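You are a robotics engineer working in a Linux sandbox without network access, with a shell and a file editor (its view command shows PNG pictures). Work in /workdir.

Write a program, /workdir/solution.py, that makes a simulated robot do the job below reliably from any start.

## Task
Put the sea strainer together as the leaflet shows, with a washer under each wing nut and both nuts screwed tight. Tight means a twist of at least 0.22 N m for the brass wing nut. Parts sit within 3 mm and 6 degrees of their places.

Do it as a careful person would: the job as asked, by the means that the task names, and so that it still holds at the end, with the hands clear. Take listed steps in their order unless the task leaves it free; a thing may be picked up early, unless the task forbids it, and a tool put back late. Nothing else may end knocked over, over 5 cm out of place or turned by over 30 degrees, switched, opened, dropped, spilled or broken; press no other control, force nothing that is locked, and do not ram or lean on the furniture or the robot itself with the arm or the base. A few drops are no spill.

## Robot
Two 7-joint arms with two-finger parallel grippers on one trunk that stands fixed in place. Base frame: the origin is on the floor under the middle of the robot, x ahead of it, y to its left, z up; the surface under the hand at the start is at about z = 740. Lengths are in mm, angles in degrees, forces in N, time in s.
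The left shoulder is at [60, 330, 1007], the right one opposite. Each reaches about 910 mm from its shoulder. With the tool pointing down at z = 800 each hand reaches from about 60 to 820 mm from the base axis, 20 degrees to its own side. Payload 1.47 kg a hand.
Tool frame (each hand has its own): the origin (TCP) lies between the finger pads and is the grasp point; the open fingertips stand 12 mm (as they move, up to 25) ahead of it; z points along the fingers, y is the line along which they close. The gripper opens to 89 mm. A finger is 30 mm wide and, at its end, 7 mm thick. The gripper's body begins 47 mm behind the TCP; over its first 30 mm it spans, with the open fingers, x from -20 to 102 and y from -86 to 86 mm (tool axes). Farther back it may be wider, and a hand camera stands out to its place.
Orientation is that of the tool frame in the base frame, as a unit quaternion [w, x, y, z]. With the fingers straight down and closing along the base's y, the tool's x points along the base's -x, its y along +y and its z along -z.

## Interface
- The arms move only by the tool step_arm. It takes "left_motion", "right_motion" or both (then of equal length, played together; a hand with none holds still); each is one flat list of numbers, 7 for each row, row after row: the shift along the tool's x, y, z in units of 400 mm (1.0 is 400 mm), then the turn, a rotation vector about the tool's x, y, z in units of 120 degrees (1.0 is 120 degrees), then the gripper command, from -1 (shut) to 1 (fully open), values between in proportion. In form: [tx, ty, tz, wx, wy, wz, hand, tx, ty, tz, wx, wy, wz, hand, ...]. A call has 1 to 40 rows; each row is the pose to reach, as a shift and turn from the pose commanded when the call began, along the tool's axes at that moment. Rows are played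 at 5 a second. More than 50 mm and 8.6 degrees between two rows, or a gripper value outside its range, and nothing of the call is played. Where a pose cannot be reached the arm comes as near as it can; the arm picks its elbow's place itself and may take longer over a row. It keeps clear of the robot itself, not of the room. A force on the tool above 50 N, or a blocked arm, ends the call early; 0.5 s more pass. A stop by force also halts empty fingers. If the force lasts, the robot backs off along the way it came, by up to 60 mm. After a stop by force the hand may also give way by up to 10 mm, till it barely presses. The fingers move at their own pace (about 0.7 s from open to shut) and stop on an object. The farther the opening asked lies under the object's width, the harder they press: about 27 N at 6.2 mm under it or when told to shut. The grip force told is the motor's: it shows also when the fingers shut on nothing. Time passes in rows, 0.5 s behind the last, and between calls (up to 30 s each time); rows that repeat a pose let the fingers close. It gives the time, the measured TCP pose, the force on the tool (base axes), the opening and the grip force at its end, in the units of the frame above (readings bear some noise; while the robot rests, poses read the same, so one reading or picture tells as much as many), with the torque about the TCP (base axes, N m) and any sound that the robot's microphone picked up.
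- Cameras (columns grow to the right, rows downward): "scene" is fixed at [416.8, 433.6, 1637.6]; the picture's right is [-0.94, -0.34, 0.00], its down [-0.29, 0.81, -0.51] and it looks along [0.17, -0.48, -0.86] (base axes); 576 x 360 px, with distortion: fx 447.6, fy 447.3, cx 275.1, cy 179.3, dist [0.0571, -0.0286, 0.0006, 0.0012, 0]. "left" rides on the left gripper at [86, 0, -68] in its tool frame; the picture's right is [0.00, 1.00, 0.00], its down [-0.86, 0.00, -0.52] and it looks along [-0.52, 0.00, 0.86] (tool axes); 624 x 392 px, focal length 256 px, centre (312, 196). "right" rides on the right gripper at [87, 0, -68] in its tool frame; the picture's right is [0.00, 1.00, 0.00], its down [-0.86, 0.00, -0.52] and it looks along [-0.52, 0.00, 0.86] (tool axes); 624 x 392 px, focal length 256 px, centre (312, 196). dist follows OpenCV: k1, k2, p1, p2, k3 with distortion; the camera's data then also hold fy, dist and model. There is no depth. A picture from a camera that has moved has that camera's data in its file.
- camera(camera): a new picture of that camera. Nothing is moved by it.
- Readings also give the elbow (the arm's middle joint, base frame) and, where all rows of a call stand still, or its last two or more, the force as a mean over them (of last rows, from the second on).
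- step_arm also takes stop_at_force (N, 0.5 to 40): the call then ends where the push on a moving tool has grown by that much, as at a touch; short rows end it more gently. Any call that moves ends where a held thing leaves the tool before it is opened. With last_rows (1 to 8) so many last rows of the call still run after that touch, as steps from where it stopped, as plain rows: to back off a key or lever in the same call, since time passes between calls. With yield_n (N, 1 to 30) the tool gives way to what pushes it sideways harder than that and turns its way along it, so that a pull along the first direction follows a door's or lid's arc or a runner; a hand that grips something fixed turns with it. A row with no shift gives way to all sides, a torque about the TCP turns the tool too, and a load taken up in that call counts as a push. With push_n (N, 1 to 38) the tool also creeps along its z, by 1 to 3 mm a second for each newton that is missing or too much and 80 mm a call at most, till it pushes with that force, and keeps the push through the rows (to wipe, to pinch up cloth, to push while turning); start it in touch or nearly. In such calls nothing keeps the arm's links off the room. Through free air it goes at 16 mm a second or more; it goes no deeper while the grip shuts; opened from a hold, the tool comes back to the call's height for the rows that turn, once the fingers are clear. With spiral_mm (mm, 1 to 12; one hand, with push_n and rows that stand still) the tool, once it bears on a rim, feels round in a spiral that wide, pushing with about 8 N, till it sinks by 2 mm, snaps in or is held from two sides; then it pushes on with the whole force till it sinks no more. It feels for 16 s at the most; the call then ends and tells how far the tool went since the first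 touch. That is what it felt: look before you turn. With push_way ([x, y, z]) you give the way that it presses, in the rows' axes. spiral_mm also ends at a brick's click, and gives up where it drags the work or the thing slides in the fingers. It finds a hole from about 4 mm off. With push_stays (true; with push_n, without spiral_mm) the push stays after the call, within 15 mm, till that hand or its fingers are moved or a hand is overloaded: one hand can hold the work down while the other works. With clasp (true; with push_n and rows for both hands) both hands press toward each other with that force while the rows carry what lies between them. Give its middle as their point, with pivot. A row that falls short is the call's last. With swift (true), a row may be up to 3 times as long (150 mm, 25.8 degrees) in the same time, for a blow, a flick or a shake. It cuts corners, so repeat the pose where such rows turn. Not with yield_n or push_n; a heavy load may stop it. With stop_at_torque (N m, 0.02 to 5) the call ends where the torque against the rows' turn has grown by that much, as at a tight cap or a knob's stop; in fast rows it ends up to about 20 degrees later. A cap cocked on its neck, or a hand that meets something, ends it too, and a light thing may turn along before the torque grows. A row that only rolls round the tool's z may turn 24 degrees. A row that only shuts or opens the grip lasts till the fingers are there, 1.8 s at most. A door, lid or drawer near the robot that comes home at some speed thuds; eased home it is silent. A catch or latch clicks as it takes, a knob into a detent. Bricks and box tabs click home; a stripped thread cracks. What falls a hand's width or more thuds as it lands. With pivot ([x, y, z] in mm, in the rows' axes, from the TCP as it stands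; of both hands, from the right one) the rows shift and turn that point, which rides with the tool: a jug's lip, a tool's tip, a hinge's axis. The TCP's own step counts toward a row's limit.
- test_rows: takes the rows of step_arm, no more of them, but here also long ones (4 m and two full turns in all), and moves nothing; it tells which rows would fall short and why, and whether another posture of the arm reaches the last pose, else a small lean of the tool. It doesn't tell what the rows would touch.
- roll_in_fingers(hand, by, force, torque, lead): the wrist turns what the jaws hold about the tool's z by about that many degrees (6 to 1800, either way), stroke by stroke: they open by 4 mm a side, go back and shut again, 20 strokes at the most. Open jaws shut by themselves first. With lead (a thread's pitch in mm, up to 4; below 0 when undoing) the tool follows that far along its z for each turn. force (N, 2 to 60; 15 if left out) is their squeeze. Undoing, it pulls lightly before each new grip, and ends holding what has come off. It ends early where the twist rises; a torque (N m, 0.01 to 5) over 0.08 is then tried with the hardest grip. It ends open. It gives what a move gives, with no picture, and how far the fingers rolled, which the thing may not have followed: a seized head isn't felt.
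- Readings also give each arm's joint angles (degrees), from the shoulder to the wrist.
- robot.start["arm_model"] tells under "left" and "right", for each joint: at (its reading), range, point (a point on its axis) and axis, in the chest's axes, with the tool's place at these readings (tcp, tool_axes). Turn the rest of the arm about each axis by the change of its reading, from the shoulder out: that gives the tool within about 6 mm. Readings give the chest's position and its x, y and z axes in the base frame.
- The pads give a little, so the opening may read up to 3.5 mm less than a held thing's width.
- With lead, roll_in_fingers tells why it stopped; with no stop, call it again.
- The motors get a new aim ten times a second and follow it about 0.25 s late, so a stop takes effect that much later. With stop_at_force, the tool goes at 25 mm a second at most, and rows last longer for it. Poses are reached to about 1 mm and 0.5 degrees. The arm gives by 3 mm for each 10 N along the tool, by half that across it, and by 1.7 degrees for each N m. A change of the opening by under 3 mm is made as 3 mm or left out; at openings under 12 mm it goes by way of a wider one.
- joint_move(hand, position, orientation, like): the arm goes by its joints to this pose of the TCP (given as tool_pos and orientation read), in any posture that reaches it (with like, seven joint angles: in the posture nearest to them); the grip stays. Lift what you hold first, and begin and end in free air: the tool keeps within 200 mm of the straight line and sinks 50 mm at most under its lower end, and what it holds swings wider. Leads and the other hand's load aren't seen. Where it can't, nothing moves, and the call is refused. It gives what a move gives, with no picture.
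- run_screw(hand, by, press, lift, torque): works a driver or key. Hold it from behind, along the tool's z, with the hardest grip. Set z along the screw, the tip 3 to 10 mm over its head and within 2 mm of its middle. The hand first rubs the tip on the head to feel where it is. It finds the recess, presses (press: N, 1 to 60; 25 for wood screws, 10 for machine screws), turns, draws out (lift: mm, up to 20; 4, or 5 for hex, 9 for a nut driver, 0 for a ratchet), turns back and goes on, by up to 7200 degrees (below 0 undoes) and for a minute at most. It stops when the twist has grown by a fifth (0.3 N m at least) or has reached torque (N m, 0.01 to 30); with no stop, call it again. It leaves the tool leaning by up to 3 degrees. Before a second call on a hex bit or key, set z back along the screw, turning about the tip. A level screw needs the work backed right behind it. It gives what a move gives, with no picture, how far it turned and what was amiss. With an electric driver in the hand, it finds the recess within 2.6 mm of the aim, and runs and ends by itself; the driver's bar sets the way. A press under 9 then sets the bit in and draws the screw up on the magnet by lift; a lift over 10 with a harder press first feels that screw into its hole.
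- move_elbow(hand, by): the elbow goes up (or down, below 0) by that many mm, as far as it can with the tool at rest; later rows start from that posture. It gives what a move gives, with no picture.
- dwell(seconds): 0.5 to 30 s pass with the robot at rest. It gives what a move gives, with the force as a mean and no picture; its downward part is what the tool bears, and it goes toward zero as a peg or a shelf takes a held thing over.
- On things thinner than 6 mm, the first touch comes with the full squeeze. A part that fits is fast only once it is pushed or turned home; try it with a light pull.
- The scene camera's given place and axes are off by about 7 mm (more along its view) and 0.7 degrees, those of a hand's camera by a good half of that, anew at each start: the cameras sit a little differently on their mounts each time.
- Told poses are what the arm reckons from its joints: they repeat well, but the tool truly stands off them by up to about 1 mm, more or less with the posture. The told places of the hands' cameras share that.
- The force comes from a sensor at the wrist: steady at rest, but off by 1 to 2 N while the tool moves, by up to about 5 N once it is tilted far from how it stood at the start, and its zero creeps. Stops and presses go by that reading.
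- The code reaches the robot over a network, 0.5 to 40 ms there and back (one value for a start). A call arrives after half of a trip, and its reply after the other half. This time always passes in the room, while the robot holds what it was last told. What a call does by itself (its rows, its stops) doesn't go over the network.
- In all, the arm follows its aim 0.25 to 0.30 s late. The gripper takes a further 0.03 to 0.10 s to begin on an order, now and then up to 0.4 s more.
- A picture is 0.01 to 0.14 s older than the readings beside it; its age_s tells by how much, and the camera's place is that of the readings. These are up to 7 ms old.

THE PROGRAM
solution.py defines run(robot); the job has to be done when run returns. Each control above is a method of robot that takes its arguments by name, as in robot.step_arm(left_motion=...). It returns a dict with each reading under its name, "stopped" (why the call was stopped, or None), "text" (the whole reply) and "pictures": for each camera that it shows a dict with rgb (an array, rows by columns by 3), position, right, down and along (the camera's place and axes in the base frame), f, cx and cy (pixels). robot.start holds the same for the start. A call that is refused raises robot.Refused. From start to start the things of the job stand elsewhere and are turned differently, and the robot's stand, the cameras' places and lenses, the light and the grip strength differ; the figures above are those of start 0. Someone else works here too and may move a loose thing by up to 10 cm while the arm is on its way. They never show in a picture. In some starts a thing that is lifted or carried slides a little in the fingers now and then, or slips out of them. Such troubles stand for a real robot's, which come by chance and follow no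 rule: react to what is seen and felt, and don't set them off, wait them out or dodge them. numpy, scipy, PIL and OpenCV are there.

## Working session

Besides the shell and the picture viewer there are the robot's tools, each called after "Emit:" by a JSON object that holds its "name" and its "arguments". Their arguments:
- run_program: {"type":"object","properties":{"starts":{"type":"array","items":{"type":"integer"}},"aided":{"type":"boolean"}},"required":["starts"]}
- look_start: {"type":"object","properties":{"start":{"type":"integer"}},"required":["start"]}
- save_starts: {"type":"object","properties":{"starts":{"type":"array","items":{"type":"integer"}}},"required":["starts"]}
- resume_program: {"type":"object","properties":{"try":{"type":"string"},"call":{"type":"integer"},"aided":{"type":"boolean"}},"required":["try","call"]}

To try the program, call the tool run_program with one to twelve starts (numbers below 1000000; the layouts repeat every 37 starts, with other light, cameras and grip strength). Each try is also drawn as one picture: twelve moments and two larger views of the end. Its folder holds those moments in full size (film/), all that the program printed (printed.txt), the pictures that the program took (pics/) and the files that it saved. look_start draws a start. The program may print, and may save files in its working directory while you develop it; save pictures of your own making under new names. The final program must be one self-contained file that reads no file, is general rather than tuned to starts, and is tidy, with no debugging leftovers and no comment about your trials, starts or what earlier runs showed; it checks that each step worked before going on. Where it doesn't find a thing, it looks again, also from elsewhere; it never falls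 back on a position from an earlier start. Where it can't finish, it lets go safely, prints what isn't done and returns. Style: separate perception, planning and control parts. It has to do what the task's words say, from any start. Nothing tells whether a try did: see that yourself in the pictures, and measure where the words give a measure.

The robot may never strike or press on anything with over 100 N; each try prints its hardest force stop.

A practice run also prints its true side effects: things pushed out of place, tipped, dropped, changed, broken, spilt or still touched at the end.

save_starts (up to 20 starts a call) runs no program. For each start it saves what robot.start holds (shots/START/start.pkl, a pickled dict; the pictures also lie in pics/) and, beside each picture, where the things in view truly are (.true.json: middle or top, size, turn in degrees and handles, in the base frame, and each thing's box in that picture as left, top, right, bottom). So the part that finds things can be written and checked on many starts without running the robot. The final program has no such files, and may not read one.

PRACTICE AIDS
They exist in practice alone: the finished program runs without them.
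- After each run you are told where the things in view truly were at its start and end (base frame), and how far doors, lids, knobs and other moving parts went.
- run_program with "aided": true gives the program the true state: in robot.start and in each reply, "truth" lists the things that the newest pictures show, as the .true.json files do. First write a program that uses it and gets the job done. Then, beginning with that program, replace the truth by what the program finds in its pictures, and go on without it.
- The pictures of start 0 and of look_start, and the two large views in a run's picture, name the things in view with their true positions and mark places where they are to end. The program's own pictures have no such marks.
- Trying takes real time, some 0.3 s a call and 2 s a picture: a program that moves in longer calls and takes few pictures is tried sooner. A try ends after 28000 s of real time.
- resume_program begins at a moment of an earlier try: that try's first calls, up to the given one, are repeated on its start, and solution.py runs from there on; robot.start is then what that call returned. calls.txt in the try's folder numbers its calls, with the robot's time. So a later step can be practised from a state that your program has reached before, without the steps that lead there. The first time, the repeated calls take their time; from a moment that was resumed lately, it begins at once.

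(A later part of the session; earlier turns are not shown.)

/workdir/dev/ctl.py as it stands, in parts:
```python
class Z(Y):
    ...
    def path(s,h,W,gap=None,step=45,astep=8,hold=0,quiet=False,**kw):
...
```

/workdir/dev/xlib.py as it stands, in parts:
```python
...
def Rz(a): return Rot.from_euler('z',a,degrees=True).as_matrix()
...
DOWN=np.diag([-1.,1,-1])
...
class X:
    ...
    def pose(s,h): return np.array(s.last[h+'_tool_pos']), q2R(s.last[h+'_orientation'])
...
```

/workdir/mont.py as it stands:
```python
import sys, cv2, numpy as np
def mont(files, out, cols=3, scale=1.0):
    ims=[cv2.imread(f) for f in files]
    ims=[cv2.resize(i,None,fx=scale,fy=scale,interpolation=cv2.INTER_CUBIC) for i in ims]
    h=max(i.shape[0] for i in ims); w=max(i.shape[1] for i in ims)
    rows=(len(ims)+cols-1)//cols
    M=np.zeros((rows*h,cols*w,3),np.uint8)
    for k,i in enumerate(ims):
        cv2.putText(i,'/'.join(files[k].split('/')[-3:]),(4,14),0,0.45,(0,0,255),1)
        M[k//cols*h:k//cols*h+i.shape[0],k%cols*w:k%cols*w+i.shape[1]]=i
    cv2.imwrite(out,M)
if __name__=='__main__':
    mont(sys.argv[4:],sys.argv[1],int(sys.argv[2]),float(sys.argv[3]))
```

Emit:
{"name": "resume_program", "arguments": {"try": "016_start7", "call": 8, "aided": true}}

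```text
start 7: the program ran to its end; ended at 135 s after 122 calls; force stops 0; side effects: none; picture: runs/017_start7/film.png
truly, at the start (base frame, mm): strainer basket middle [414.0, -11.0, 783.0], turned -134.0 degrees; lid seal middle [590.0, 312.0, 749.0], turned -90.0 degrees; clear lid middle [499.0, 168.0, 758.0], turned -105.0 degrees; lid yoke middle [715.0, -203.0, 746.0], turned -85.0 degrees; steel washer middle [585.0, -142.0, 749.0], turned -90.0 degrees; steel washer middle [585.0, -198.0, 749.0], turned -90.0 degrees; brass wing nut middle [496.0, -149.0, 749.0], turned 44.0 degrees; brass wing nut middle [529.0, -314.0, 749.0], turned 129.0 degrees
truly, at the end (base frame, mm): strainer basket middle [414.0, -11.0, 783.0], turned -134.0 degrees; lid seal middle [590.0, 312.0, 749.0], turned -90.0 degrees; clear lid middle [499.0, 168.0, 758.0], turned -105.0 degrees; lid yoke middle [715.0, -203.0, 746.0], turned -85.0 degrees; steel washer middle [585.0, -142.0, 749.0], turned -90.0 degrees; steel washer middle [451.0, -261.0, 741.0], turned -79.0 degrees; brass wing nut middle [496.0, -149.0, 749.0], turned 44.0 degrees; brass wing nut middle [529.0, -314.0, 749.0], turned 129.0 degrees
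.4] e [0.  0.  0.9] [-0.18 -0.17 -0.18] F [-0.6, -0.1, 2.8] T [0.0, 0.02, -0.01] gap 28.2 0.1 t 85.8 []
  grip 23.5 24.0 0.0 [-0.6, 1.4, 2.8] [0.06, 0.01, 0.01] None []
right [ 440.5 -260.   776.8] e [-0.24  0.3   0.2 ] [-0.11 -0.17 -0.03] F [0.2, 0.0, -0.1] T [0.0, 0.02, -0.01] gap 24.0 0.0 t 89.5 []
   washer [443.0, -260.0, 741.0] 0 [740.0, 742.0]
  grip 36 35.8 0.0 [0.1, 0.0, -0.1] [-0.01, 0.0, -0.02] None []
===== 35 14.5 2.5 23.2
   washer [443.0, -260.0, 741.0] 0 [740.0, 742.0]
right [ 440.6 -259.5  766.9] e [0.  0.1 2.4] [ 0.   -0.17 -0.  ] F [-1.4, -0.6, 5.4] T [0.02, 0.03, 0.0] gap 28.2 0.0 t 95.8 []
  grip 23.2 23.0 4.4 [-2.2, -0.7, 8.7] [-0.04, 0.03, -0.02] None []
right [ 440.5 -260.   776.8] e [-0.44 -0.1   0.3 ] [ 0.   -0.17 -0.  ] F [0.0, 0.0, 0.0] T [0.0, 0.0, -0.02] gap 24.3 0.1 t 99.6 []
   washer [444.0, -260.0, 741.0] 0 [740.0, 742.0]
  grip 36 36.5 0.0 [0.1, 0.1, 0.1] [-0.01, 0.02, -0.02] None []
===== 35 14.5 2.5 22.5
   washer [444.0, -260.0, 741.0] 0 [740.0, 742.0]
right [ 441.2 -260.7  766.9] e [0.  0.  2.4] [ 0.11 -0.17  0.03] F [-1.4, 0.0, 5.7] T [-0.06, 0.04, -0.03] gap 28.5 0.4 t 106.5 []
  grip 22.5 22.7 1.4 [-1.2, -0.9, 6.4] [-0.08, 0.03, -0.03] None []
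right [ 441.5 -260.   776.8] e [-0.14 -0.2   0.  ] [ 0.11 -0.06  0.03] F [0.1, 0.0, -0.3] T [-0.01, -0.01, -0.02] gap 22.4 0.1 t 110.3 []
   washer [445.0, -261.0, 741.0] 0 [740.0, 742.0]
  grip 36 36.5 0.1 [0.2, 0.2, -0.4] [-0.02, 0.0, -0.03] None []
===== 60 15 1 23.3
   washer [445.0, -261.0, 741.0] 0 [740.0, 742.0]
right [ 430.8 -260.6  765. ] e [-0.2 -0.1  0.8] [ 0.16 -0.41 -0.04] F [-0.1, 0.2, 3.0] T [-0.05, -0.02, -0.03] gap 28.5 0.1 t 117.3 []
  grip 23.3 23.7 0.1 [0.2, -0.9, 3.7] [0.0, -0.03, -0.07] None []
right [ 430.8 -261.   773.5] e [ 0.55  0.2  -0.19] [-0.1  -0.16 -0.06] F [-0.1, 0.2, -0.4] T [-0.02, -0.06, -0.05] gap 23.7 0.1 t 121.5 []
   washer [448.0, -261.0, 741.0] 0 [740.0, 742.0]
  grip 36 35.5 0.1 [-0.1, 0.2, -0.2] [-0.02, -0.03, -0.05] None []
===== 60 15 2.5 23
   washer [448.0, -261.0, 741.0] 0 [740.0, 742.0]
right [ 433.4 -261.2  763.3] e [0.2 0.  2.4] [ 0.02 -0.41 -0.26] F [-1.3, 0.2, 7.4] T [0.02, -0.09, 0.02] gap 27.5 0.0 t 128.4 []
  grip 23 22.4 0.1 [-2.1, 1.1, 7.3] [0.01, -0.06, -0.02] None []
right [ 433.8 -261.   773.5] e [ 0.15 -0.6  -0.49] [ 0.16 -0.26 -0.04] F [0.0, 0.3, -0.4] T [-0.04, -0.05, -0.06] gap 22.7 0.1 t 132.5 []
   washer [451.0, -261.0, 741.0] 0 [740.0, 742.0]
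  grip 36 35.5 0.0 [0.0, 0.4, -0.3] [-0.04, -0.04, -0.07] None []
```

```bash
cd /workdir; cut -c1-150 runs/017_start7/printed.txt | grep -v "grip 36"
```

```text
===== 0 0 1 23.6
   washer [441.0, -260.0, 741.0] 0 [740.0, 742.0]
right [ 440.4 -260.5  764.2] e [0.1 0.  1. ] [-0.    0.11 -0.  ] F [-1.1, 0.0, 3.2] T [0.01, 0.03, 0.0] gap 27.5 0.0 t 22.0 []
  grip 23.6 23.7 6.0 [-0.4, 0.5, 3.8] [-0.01, 0.04, 0.01] None []
right [ 441. -260.  773.] e [ 0.1  0.3 -0.1] [-0.    0.11 -0.  ] F [0.0, 0.3, -0.1] T [-0.03, 0.0, -0.01] gap 24.0 0.2 t 25.7 []
   washer [441.0, -261.0, 741.0] 0 [740.0, 742.0]
===== 0 0 1 23.2
   washer [441.0, -261.0, 741.0] 0 [740.0, 742.0]
right [ 440.7 -260.6  764.3] e [0. 0. 1.] [ 0.    0.   -0.11] F [-1.1, 0.2, 3.4] T [-0.03, 0.04, -0.01] gap 28.2 0.1 t 32.6 []
  grip 23.2 23.7 5.3 [-0.4, -0.3, 4.1] [0.02, 0.04, -0.01] None []
right [ 441. -261.  773.] e [ 0.4 -0.1  0.2] [ 0.11  0.   -0.  ] F [0.2, 0.3, 0.0] T [-0.04, 0.02, -0.01] gap 24.0 0.0 t 36.3 []
   washer [442.0, -260.0, 741.0] 0 [740.0, 742.0]
===== 0 0 2.5 23.6
   washer [442.0, -260.0, 741.0] 0 [740.0, 742.0]
right [ 442.2 -260.1  762.6] e [0.  0.  2.4] [ 0.11  0.   -0.  ] F [-2.2, 0.1, 6.1] T [-0.05, 0.05, -0.01] gap 28.2 0.0 t 42.6 []
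  grip 23.6 24.0 1.5 [-2.3, 1.2, 9.3] [-0.04, 0.1, 0.0] None []
right [ 442. -260.  773.] e [0.2 0.3 0.3] [ 0.   -0.11 -0.  ] F [0.4, 0.0, -0.3] T [0.02, 0.05, -0.01] gap 24.0 1.8 t 46.6 []
   washer [441.0, -260.0, 749.0] 0 [748.0, 750.0]
===== 0 0 2.5 23.2
   washer [442.0, -261.0, 741.0] 0 [740.0, 742.0]
right [ 441.6 -260.6  762.8] e [ 0.  -0.1  2.5] [ 0.  0. -0.] F [-2.1, 0.0, 6.0] T [0.01, 0.07, -0.01] gap 27.5 0.0 t 54.6 []
  grip 23.2 23.7 7.1 [-2.6, -0.2, 10.1] [0.01, 0.09, -0.02] None []
right [ 442. -261.  773.] e [ 0.   0.4 -0.6] [ 0.  0. -0.] F [0.0, 0.1, -0.2] T [0.0, 0.02, -0.02] gap 23.7 0.0 t 58.6 []
   washer [442.0, -260.0, 741.0] 0 [740.0, 742.0]
===== 15 12 1 23.5
   washer [442.0, -260.0, 741.0] 0 [740.0, 742.0]
right [ 447.3 -260.3  767.1] e [0.1 0.1 0.9] [-0.    0.05 -0.  ] F [-1.2, -0.4, 4.5] T [0.04, 0.11, 0.01] gap 27.5 0.0 t 65.2 []
  grip 23.5 22.4 3.7 [-1.1, 0.0, 5.5] [0.03, 0.07, -0.01] None []
right [ 447.1 -260.   775.3] e [-0.92  0.1  -0.15] [-0.01  0.07  0.11] F [0.3, -0.1, -0.2] T [0.03, 0.06, -0.01] gap 23.7 0.1 t 68.8 []
   washer [442.0, -260.0, 741.0] 0 [740.0, 742.0]
===== 15 12 2.5 23.2
   washer [442.0, -260.0, 741.0] 0 [740.0, 742.0]
right [ 447.2 -259.4  765.7] e [0.  0.  2.4] [0.1  0.18 0.13] F [-2.5, -0.2, 9.1] T [0.0, 0.18, -0.01] gap 27.5 0.2 t 75.2 []
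  grip 23.2 22.1 2.7 [-2.5, 1.2, 11.1] [0.13, 0.16, 0.02] None []
right [ 447.1 -260.   775.3] e [-0.82 -0.2  -0.25] [-0.24 -0.06  0.08] F [0.3, 0.1, -0.4] T [-0.03, 0.04, -0.01] gap 24.0 0.0 t 79.0 []
   washer [443.0, -260.0, 741.0] 0 [740.0, 742.0]
===== 35 14.5 1 23.5
   washer [443.0, -260.0, 741.0] 0 [740.0, 742.0]
right [ 440.1 -260.1  768.4] e [0.  0.  0.9] [-0.18 -0.17 -0.18] F [-0.6, -0.1, 2.8] T [0.0, 0.02, -0.01] gap 28.2 0.1 t 85.8 []
  grip 23.5 24.0 0.0 [-0.6, 1.4, 2.8] [0.06, 0.01, 0.01] None []
right [ 440.5 -260.   776.8] e [-0.24  0.3   0.2 ] [-0.11 -0.17 -0.03] F [0.2, 0.0, -0.1] T [0.0, 0.02, -0.01] gap 24.0 0.0 t 89.5 []
   washer [443.0, -260.0, 741.0] 0 [740.0, 742.0]
===== 35 14.5 2.5 23.2
   washer [443.0, -260.0, 741.0] 0 [740.0, 742.0]
right [ 440.6 -259.5  766.9] e [0.  0.1 2.4] [ 0.   -0.17 -0.  ] F [-1.4, -0.6, 5.4] T [0.02, 0.03, 0.0] gap 28.2 0.0 t 95.8 []
  grip 23.2 23.0 4.4 [-2.2, -0.7, 8.7] [-0.04, 0.03, -0.02] None []
right [ 440.5 -260.   776.8] e [-0.44 -0.1   0.3 ] [ 0.   -0.17 -0.  ] F [0.0, 0.0, 0.0] T [0.0, 0.0, -0.02] gap 24.3 0.1 t 99.6 []
   washer [444.0, -260.0, 741.0] 0 [740.0, 742.0]
===== 35 14.5 2.5 22.5
   washer [444.0, -260.0, 741.0] 0 [740.0, 742.0]
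right [ 441.2 -260.7  766.9] e [0.  0.  2.4] [ 0.11 -0.17  0.03] F [-1.4, 0.0, 5.7] T [-0.06, 0.04, -0.03] gap 28.5 0.4 t 106.5 []
  grip 22.5 22.7 1.4 [-1.2, -0.9, 6.4] [-0.08, 0.03, -0.03] None []
right [ 441.5 -260.   776.8] e [-0.14 -0.2   0.  ] [ 0.11 -0.06  0.03] F [0.1, 0.0, -0.3] T [-0.01, -0.01, -0.02] gap 22.4 0.1 t 110.3 []
   washer [445.0, -261.0, 741.0] 0 [740.0, 742.0]
===== 60 15 1 23.3
   washer [445.0, -261.0, 741.0] 0 [740.0, 742.0]
right [ 430.8 -260.6  765. ] e [-0.2 -0.1  0.8] [ 0.16 -0.41 -0.04] F [-0.1, 0.2, 3.0] T [-0.05, -0.02, -0.03] gap 28.5 0.1 t 117.3 []
  grip 23.3 23.7 0.1 [0.2, -0.9, 3.7] [0.0, -0.03, -0.07] None []
right [ 430.8 -261.   773.5] e [ 0.55  0.2  -0.19] [-0.1  -0.16 -0.06] F [-0.1, 0.2, -0.4] T [-0.02, -0.06, -0.05] gap 23.7 0.1 t 121.5 []
   washer [448.0, -261.0, 741.0] 0 [740.0, 742.0]
===== 60 15 2.5 23
   washer [448.0, -261.0, 741.0] 0 [740.0, 742.0]
right [ 433.4 -261.2  763.3] e [0.2 0.  2.4] [ 0.02 -0.41 -0.26] F [-1.3, 0.2, 7.4] T [0.02, -0.09, 0.02] gap 27.5 0.0 t 128.4 []
  grip 23 22.4 0.1 [-2.1, 1.1, 7.3] [0.01, -0.06, -0.02] None []
right [ 433.8 -261.   773.5] e [ 0.15 -0.6  -0.49] [ 0.16 -0.26 -0.04] F [0.0, 0.3, -0.4] T [-0.04, -0.05, -0.06] gap 22.7 0.1 t 132.5 []
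   washer [451.0, -261.0, 741.0] 0 [740.0, 742.0]
```

```bash
cd /workdir; cat > dev/e11.py <<'EOF'
def run(robot):
    x=Z(robot);V=lambda *a:np.array(a,float);h='right'
    def w():
        T=[t for t in robot.camera(camera=h)['truth'] if 'washer' in t['name']];t=min(T,key=lambda t:t['centre'][0]);return V(*t['centre'])
    def grip(gap):
        x.g[h]=gap/44.5-1;x.last=robot.step_arm(right_motion=[0,0,0,0,0,0,x.g[h]])
    x.g[h]=36/44.5-1;c=w()
    for press,gap in [(p,g) for k in range(2) for p in (1,2.5,5,7) for g in (23.9,23.6,23.2,22.5)]:
        R=Rz(-180)@DOWN;p=c*[1,1,0]+[0,0,765]
        x.path(h,[(p+[0,0,8],R)],gap=28,quiet=True);x.path(h,[(p-[0,0,8],R)],step=2,stop_at_force=3,quiet=True)
        x.path(h,[(x.pose(h)[0]-[0,0,press],R)],quiet=True)
        grip(gap);a=x.last;x.path(h,[(p+[0,0,2],R)],step=1,quiet=True);x.path(h,[(p+[0,0,20],R)],step=5,quiet=True);c=w()
        print(press,gap,'|',a[h+'_finger_gap'],a[h+'_grip_force'],a[h+'_force'],a[h+'_tool_pos'][2],'|',x.last[h+'_finger_gap'],x.last[h+'_grip_force'],c,'HELD' if c[2]>745 else '')
        if c[2]>745: x.path(h,[(p-[0,0,8],R)],step=3,stop_at_force=3,quiet=True)
        grip(30)
EOF
cat dev/xlib.py dev/ctl.py dev/e11.py > solution.py
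```

```text
(no output)
```

Emit:
{"name": "resume_program", "arguments": {"try": "016_start7", "call": 8, "aided": true}}

```text
start 7: the program ran to its end; ended at 324 s after 264 calls; force stops 4, the hardest at 50 N; side effects: none; picture: runs/018_start7/film.png
truly, at the start (base frame, mm): strainer basket middle [414.0, -11.0, 783.0], turned -134.0 degrees; lid seal middle [590.0, 312.0, 749.0], turned -90.0 degrees; clear lid middle [499.0, 168.0, 758.0], turned -105.0 degrees; lid yoke middle [715.0, -203.0, 746.0], turned -85.0 degrees; steel washer middle [585.0, -142.0, 749.0], turned -90.0 degrees; steel washer middle [585.0, -198.0, 749.0], turned -90.0 degrees; brass wing nut middle [496.0, -149.0, 749.0], turned 44.0 degrees; brass wing nut middle [529.0, -314.0, 749.0], turned 129.0 degrees
truly, at the end (base frame, mm): strainer basket middle [414.0, -11.0, 783.0], turned -134.0 degrees; lid seal middle [590.0, 312.0, 749.0], turned -90.0 degrees; clear lid middle [499.0, 168.0, 758.0], turned -105.0 degrees; lid yoke middle [715.0, -203.0, 746.0], turned -85.0 degrees; steel washer middle [585.0, -142.0, 749.0], turned -90.0 degrees; steel washer middle [433.0, -271.0, 741.0], turned -113.0 degrees; brass wing nut middle [496.0, -149.0, 749.0], turned 44.0 degrees; brass wing nut middle [529.0, -314.0, 749.0], turned 129.0 degrees
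1 23.9 | 23.7 5.8 [-0.2, 0.4, 4.1] 765.6 | 23.7 0.2 [ 441. -261.  741.] 
1 23.6 | 23.0 6.1 [-0.6, 0.2, 4.9] 765.9 | 24.0 0.2 [ 441. -264.  741.] 
1 23.2 | 23.0 0.1 [0.0, 0.9, 2.0] 766.9 | 23.0 0.1 [ 441. -268.  741.] 
1 22.5 | 22.7 0.1 [0.1, -0.1, 0.1] 767.2 | 22.7 0.1 [ 441. -267.  741.] 
2.5 23.9 | 23.7 7.5 [-2.6, -0.2, 9.9] 765.3 | 24.3 0.0 [ 439. -268.  741.] 
2.5 23.6 | 23.7 8.2 [-1.8, -0.7, 9.3] 765.4 | 23.0 0.1 [ 438. -268.  741.] 
2.5 23.2 | 23.7 7.0 [-2.4, -0.5, 9.7] 765.2 | 23.7 0.0 [ 438. -268.  741.] 
2.5 22.5 | 23.7 2.8 [-0.9, 0.2, 8.7] 765.4 | 22.4 0.1 [ 437. -268.  741.] 
5 23.9 | 23.7 5.4 [-3.4, 0.1, 15.8] 765.2 | 23.7 5.1 [ 438. -268.  760.] HELD
5 23.6 | 24.0 7.5 [-4.6, -1.3, 16.4] 765.4 | 23.7 6.1 [ 438. -267.  761.] HELD
5 23.2 | 23.7 6.4 [-5.2, 2.5, 16.1] 765.3 | 24.3 0.0 [ 439. -267.  741.] 
5 22.5 | 23.7 3.7 [-4.0, -0.2, 15.5] 765.4 | 22.1 0.2 [ 439. -268.  741.] 
7 23.9 | 23.0 5.2 [-7.3, -3.4, 23.3] 765.3 | 25.0 0.0 [ 438. -268.  741.] 
7 23.6 | 22.1 3.1 [0.3, 0.2, -0.1] 765.7 | 22.1 2.2 [ 439. -268.  767.] HELD
7 23.2 | 22.4 3.4 [-9.1, -2.7, 24.2] 765.3 | 22.1 2.5 [ 439. -268.  760.] HELD
7 22.5 | 22.1 5.9 [-8.4, -1.3, 24.4] 765.3 | 23.0 0.1 [ 439. -268.  741.] 
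1 23.9 | 24.3 0.1 [0.9, 1.1, 2.6] 765.3 | 25.0 0.1 [ 440. -268.  741.] 
1 23.6 | 22.7 0.3 [0.9, 1.5, 2.2] 765.3 | 22.7 0.1 [ 439. -269.  741.] 
1 23.2 | 22.1 2.5 [-0.8, -0.4, 3.7] 765.3 | 22.1 3.2 [ 438. -269.  760.] HELD
1 22.5 | 22.4 0.0 [1.3, 0.8, 2.3] 765.5 | 22.4 0.1 [ 438. -269.  741.] 
2.5 23.9 | 25.0 0.1 [-3.1, 1.1, 8.9] 765.1 | 25.0 0.0 [ 438. -268.  741.] 
2.5 23.6 | 22.1 1.7 [-1.0, 0.7, 7.1] 765.5 | 24.0 0.1 [ 437. -267.  741.] 
2.5 23.2 | 22.1 5.7 [-3.1, 2.4, 9.5] 765.3 | 22.1 5.5 [ 437. -267.  760.] HELD
2.5 22.5 | 31.7 0.0 [-0.4, 0.3, 5.7] 764.7 | 22.1 0.4 [ 436. -268.  761.] HELD
5 23.9 | 22.1 8.2 [-3.4, -1.3, 15.6] 765.4 | 23.7 0.0 [ 436. -268.  741.] 
5 23.6 | 22.7 4.8 [-4.7, -2.8, 17.3] 765.1 | 24.0 0.0 [ 435. -268.  741.] 
5 23.2 | 22.1 5.2 [-0.2, 0.1, 0.2] 765.4 | 22.7 0.1 [ 435. -268.  741.] 
5 22.5 | 22.1 5.5 [-0.3, 0.0, 1.1] 765.4 | 22.4 0.1 [ 435. -268.  741.] 
7 23.9 | 22.1 1.2 [-0.1, 0.3, -0.5] 765.5 | 25.0 0.0 [ 436. -269.  741.] 
7 23.6 | 22.1 0.6 [-0.2, 0.3, 0.4] 765.4 | 22.1 0.1 [ 436. -270.  741.] 
7 23.2 | 22.4 6.5 [-8.3, -3.4, 24.8] 765.2 | 23.7 0.1 [ 434. -271.  741.] 
7 22.5 | 22.1 13.8 [-4.9, -1.1, 22.5] 765.4 | 22.7 0.1 [ 433. -271.  741.]
```

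```bash
cd /workdir; python mont.py v/a.png 4 0.75 shots/{1,5,9,12,18,21,25,34}/pics/000_{left,right}.png
```

```text
(no output)
```

View /workdir/v/a.png

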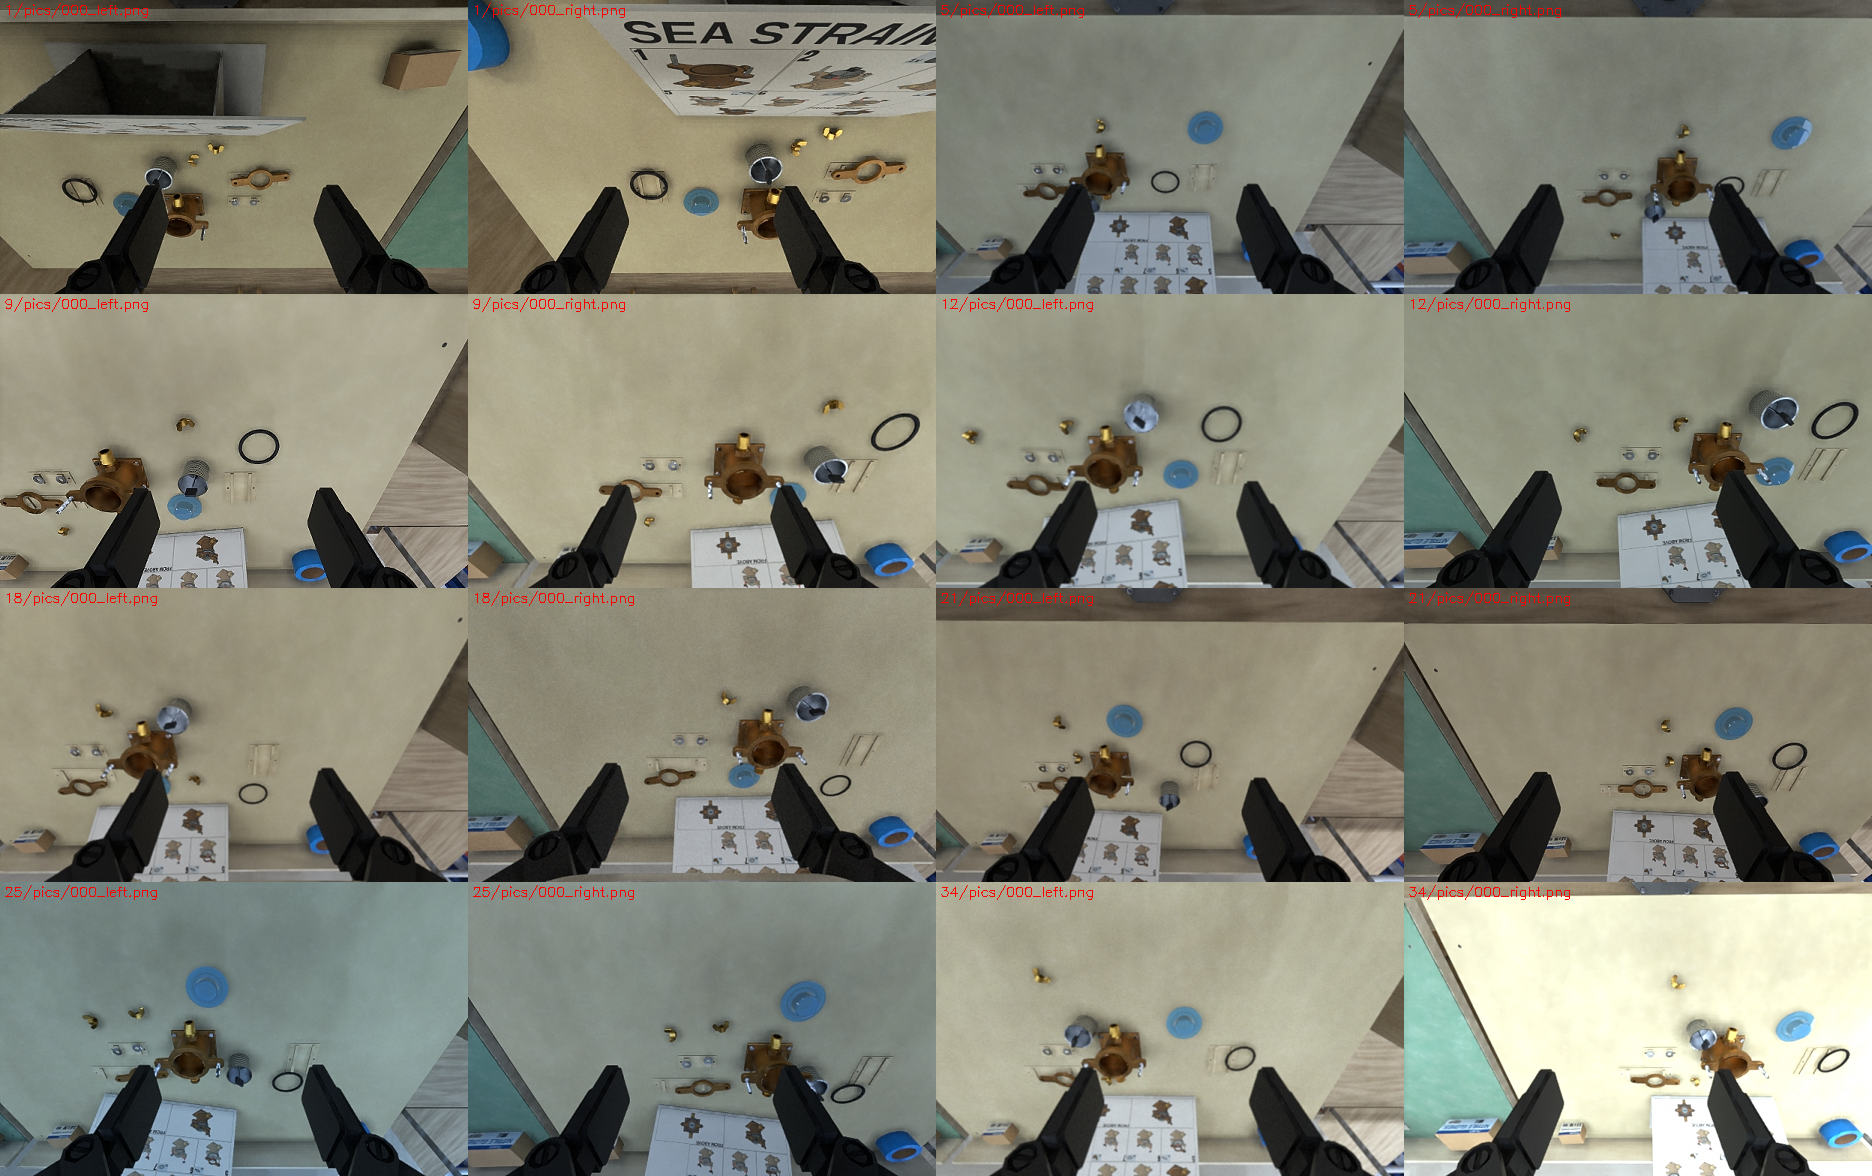

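```bash
cd /workdir; ls; ls dev runs; cat dev/ctl.py; cat dev/xlib.py
```

```text
crop.py
dev
mont.py
pics
runs
shots
solution.py
start0
v
dev:
ba.py
ctl.py
e1.py
e10.py
e11.py
e2.py
e3.py
e4.py
e5.py
e6.py
e7.py
e8.py
e9.py
g0.py
g1.py
g2.py
xlib.py

runs:
003_start3
004_start0
005_start3
006_start3
007_start3
008_start3
009_start3
010_start3
011_start2
011_start26
011_start32
012_start3
013_start3
014_start3
015_start7
016_start7
017_start7
018_start7
class Z(Y):
    def __init__(s,robot):
        super().__init__(robot); s.cmd={h:s.pose(h) for h in('left','right')}
    def path(s,h,W,gap=None,step=45,astep=8,hold=0,quiet=False,**kw):
        if gap is not None: s.g[h]=max(-1,min(1,gap/44.5-1))
        P=[];p0,R0=s.cmd[h]
        for p,R in W:
            p=np.array(p,float);w=Rot.from_matrix(R0.T@R).as_rotvec();n=max(1,int(np.ceil(max(np.linalg.norm(p-p0)/step,np.degrees(np.linalg.norm(w))/astep))))
            P+=[(p0+(p-p0)*k/n,R0@Rot.from_rotvec(w*k/n).as_matrix()) for k in range(1,n+1)];p0,R0=p,R
        P+=P[-1:]*hold
        while P:
            Q=P[:40];P=P[40:];p0,R0=s.cmd[h];rows=[];wp=np.zeros(3)
            if np.degrees(max(Rot.from_matrix(R0.T@R).magnitude() for p,R in Q))>170: P=Q[18:]+P;Q=Q[:18]
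            for p,R in Q: rows+=[*(R0.T@(p-p0)/400),*(Rot.from_matrix(R0.T@R).as_rotvec(degrees=True)/120),s.g[h]]
            s.last=s.r.step_arm(**{h+'_motion':[float(v) for v in rows]},**kw);s.cmd[h]=Q[-1]
            if s.last['stopped']: s.cmd[h]=s.pose(h);break
        p1,R1=s.pose(h);p,R=W[-1]
        if not quiet: print(h,np.round(p,1),'e',np.round(p1-p,2),np.round(Rot.from_matrix(R1@R.T).as_rotvec(degrees=True),2),'F',s.last[h+'_force'],'T',s.last[h+'_torque'],'gap',s.last[h+'_finger_gap'],s.last[h+'_grip_force'],'t',s.last['clock'],s.snd())
import numpy as np, pickle, time, cv2
from scipy.spatial.transform import Rotation as Rot
def q2R(q): return Rot.from_quat([q[1],q[2],q[3],q[0]]).as_matrix()
def R2q(R):
    x,y,z,w=Rot.from_matrix(R).as_quat(); return [float(w),float(x),float(y),float(z)]
def Rz(a): return Rot.from_euler('z',a,degrees=True).as_matrix()
def Ry(a): return Rot.from_euler('y',a,degrees=True).as_matrix()
def Rx(a): return Rot.from_euler('x',a,degrees=True).as_matrix()
DOWN=np.diag([-1.,1,-1])
CAMP=np.array([86.5,0,-68.]); CAMA=np.array([-0.5165,0,0.8563])
class X:
    def __init__(s,robot):
        s.r=robot; s.last=robot.start; s.g={'left':1.0,'right':1.0}; s.n=0; s.log=[]
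    def pose(s,h): return np.array(s.last[h+'_tool_pos']), q2R(s.last[h+'_orientation'])
    def rows(s,h,p,R,g,step=45,astep=8):
        p0,R0=s.pose(h); d=R0.T@(np.array(p,float)-p0); w=Rot.from_matrix(R0.T@R).as_rotvec(degrees=True)
        n=max(1,int(np.ceil(max(np.linalg.norm(d)/step,np.linalg.norm(w)/astep))))
        return [float(v) for k in range(1,n+1) for v in [*(d*k/n/400),*(w*k/n/120),g]]
    def move(s,h,p=None,R=None,gap=None,step=45,astep=8,hold=0,**kw):
        p0,R0=s.pose(h)
        if p is None:p=p0
        if R is None:R=R0
        if gap is not None: s.g[h]=max(-1,min(1,gap/44.5-1))
        rows=s.rows(h,p,R,s.g[h],step,astep); rows+=rows[-7:]*hold
        while len(rows)>280:
            s.last=s.r.step_arm(**{h+'_motion':rows[:280]},**kw)
            if s.last['stopped']: print('STOP',s.last['stopped']); return s.last
            rows=s.rows(h,p,R,s.g[h],step,astep)
        s.last=s.r.step_arm(**{h+'_motion':rows},**kw)
        p1,R1=s.pose(h)
        print(h,'->',np.round(p,1),'at',p1,'err %.1f %.2f'%(np.linalg.norm(p1-p),np.degrees(Rot.from_matrix(R1.T@R).magnitude())),'F',s.last[h+'_force'],'gap',s.last[h+'_finger_gap'],s.last[h+'_grip_force'],'J',s.last[h+'_joint angles'],'stop',s.last['stopped'],'t',s.last['clock'],list(s.last.get('pictures',{}).keys()))
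        return s.last
    def shot(s,h,name):
        r=s.r.camera(camera=h); pic=r['pictures'][h]
        d={k:v for k,v in s.last.items() if k!='pictures'}
        pickle.dump({'pic':pic,'state':d,'truth':r.get('truth')},open(f'{name}.pkl','wb'))
        cv2.imwrite(f'{name}.png',pic['rgb'][...,::-1]); return pic
    def view(s,h,target,dist,yaw=0,pitch=0):
        R=Rz(yaw)@Ry(pitch)@DOWN
        p=np.array(target,float)-R@(CAMP+CAMA*dist)
        return s.move(h,p,R)
def tr(robot,name):
    out=[]
    T=robot.start['truth']
    return [t for t in T if name in t['name']]
def tip(g): return -29.7+55*np.sqrt(1-((g/2-9)/55)**2)
class Y(X):
    def yaw(s,h):
        R=s.pose(h)[1]; a=np.degrees(np.arctan2(R[0,1]*-1,R[1,1])); lo=-35 if h=='left' else -325
        return (a-lo)%360+lo
    def go(s,h,p,yaw=None,gap=None,**kw):
        y0=s.yaw(h); yaw=y0 if yaw is None else yaw
        n=max(1,int(np.ceil(abs(yaw-y0)/120)));p0=s.pose(h)[0]
        for k in range(1,n+1): s.move(h,p0+(np.array(p)-p0)*k/n,Rz(y0+(yaw-y0)*k/n)@DOWN,gap=gap,**kw)
        return s.last
    def fine(s,h,p,R,n=3):
        for i in range(n):
            p0,R0=s.pose(h);e=np.linalg.norm(p-p0);a=np.degrees(Rot.from_matrix(R0.T@R).magnitude())
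            if e<.3 and a<.15: break
            d=R0.T@(np.array(p)-p0);w=Rot.from_matrix(R0.T@R).as_rotvec(degrees=True)/120;u=R0.T@[0,0,2.5]
            s.last=s.r.step_arm(**{h+'_motion':[float(v) for v in [*(d+u)/400,*w,s.g[h],*d/400,*w,s.g[h],*d/400,*w,s.g[h]]]})
        p0,R0=s.pose(h);print('  fine',i,np.round(p0-p,2),round(np.degrees(Rot.from_matrix(R0.T@R).magnitude()),2))
    def at(s,h,p,yaw,gap=None):
        s.go(h,p,yaw,gap);s.fine(h,np.array(p,float),Rz(yaw)@DOWN)
    def grip(s,h,gap):
        s.g[h]=max(-1,min(1,gap/44.5-1));s.last=s.r.step_arm(**{h+'_motion':[0,0,0,0,0,0,s.g[h]]*2})
        print('  grip',gap,s.last[h+'_finger_gap'],s.last[h+'_grip_force'],s.last[h+'_force'],s.last[h+'_torque'],s.last['stopped'],s.snd())
    def snd(s): return [l for l in s.last['text'].split('\n') if not l.startswith(('left','right','chest','clock'))]
    def rel(s,h,d,step=45,**kw):
        p0,R0=s.pose(h);rows=s.rows(h,p0+d,R0,s.g[h],step);s.last=s.r.step_arm(**{h+'_motion':rows},**kw)
        print('  rel',d,s.last[h+'_tool_pos'],s.last[h+'_force'],s.last[h+'_torque'],s.last[h+'_finger_gap'],s.snd())
    def truth(s,name,h=None):
        for c in ([h] if h else [])+['scene']:
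            T=[t for t in s.r.camera(camera=c)['truth'] if name in t['name']]
            if T: print('  truth',[(t['name'],t['centre'],t['yaw'],t['tilt'],t['foot_top_z']) for t in T]);return T
        print('  truth none',name)
def pickyaw(h,a,per=180,pref=100):
    pref=pref if h=='left' else -pref
    return a+per*round((pref-a)/per)
```

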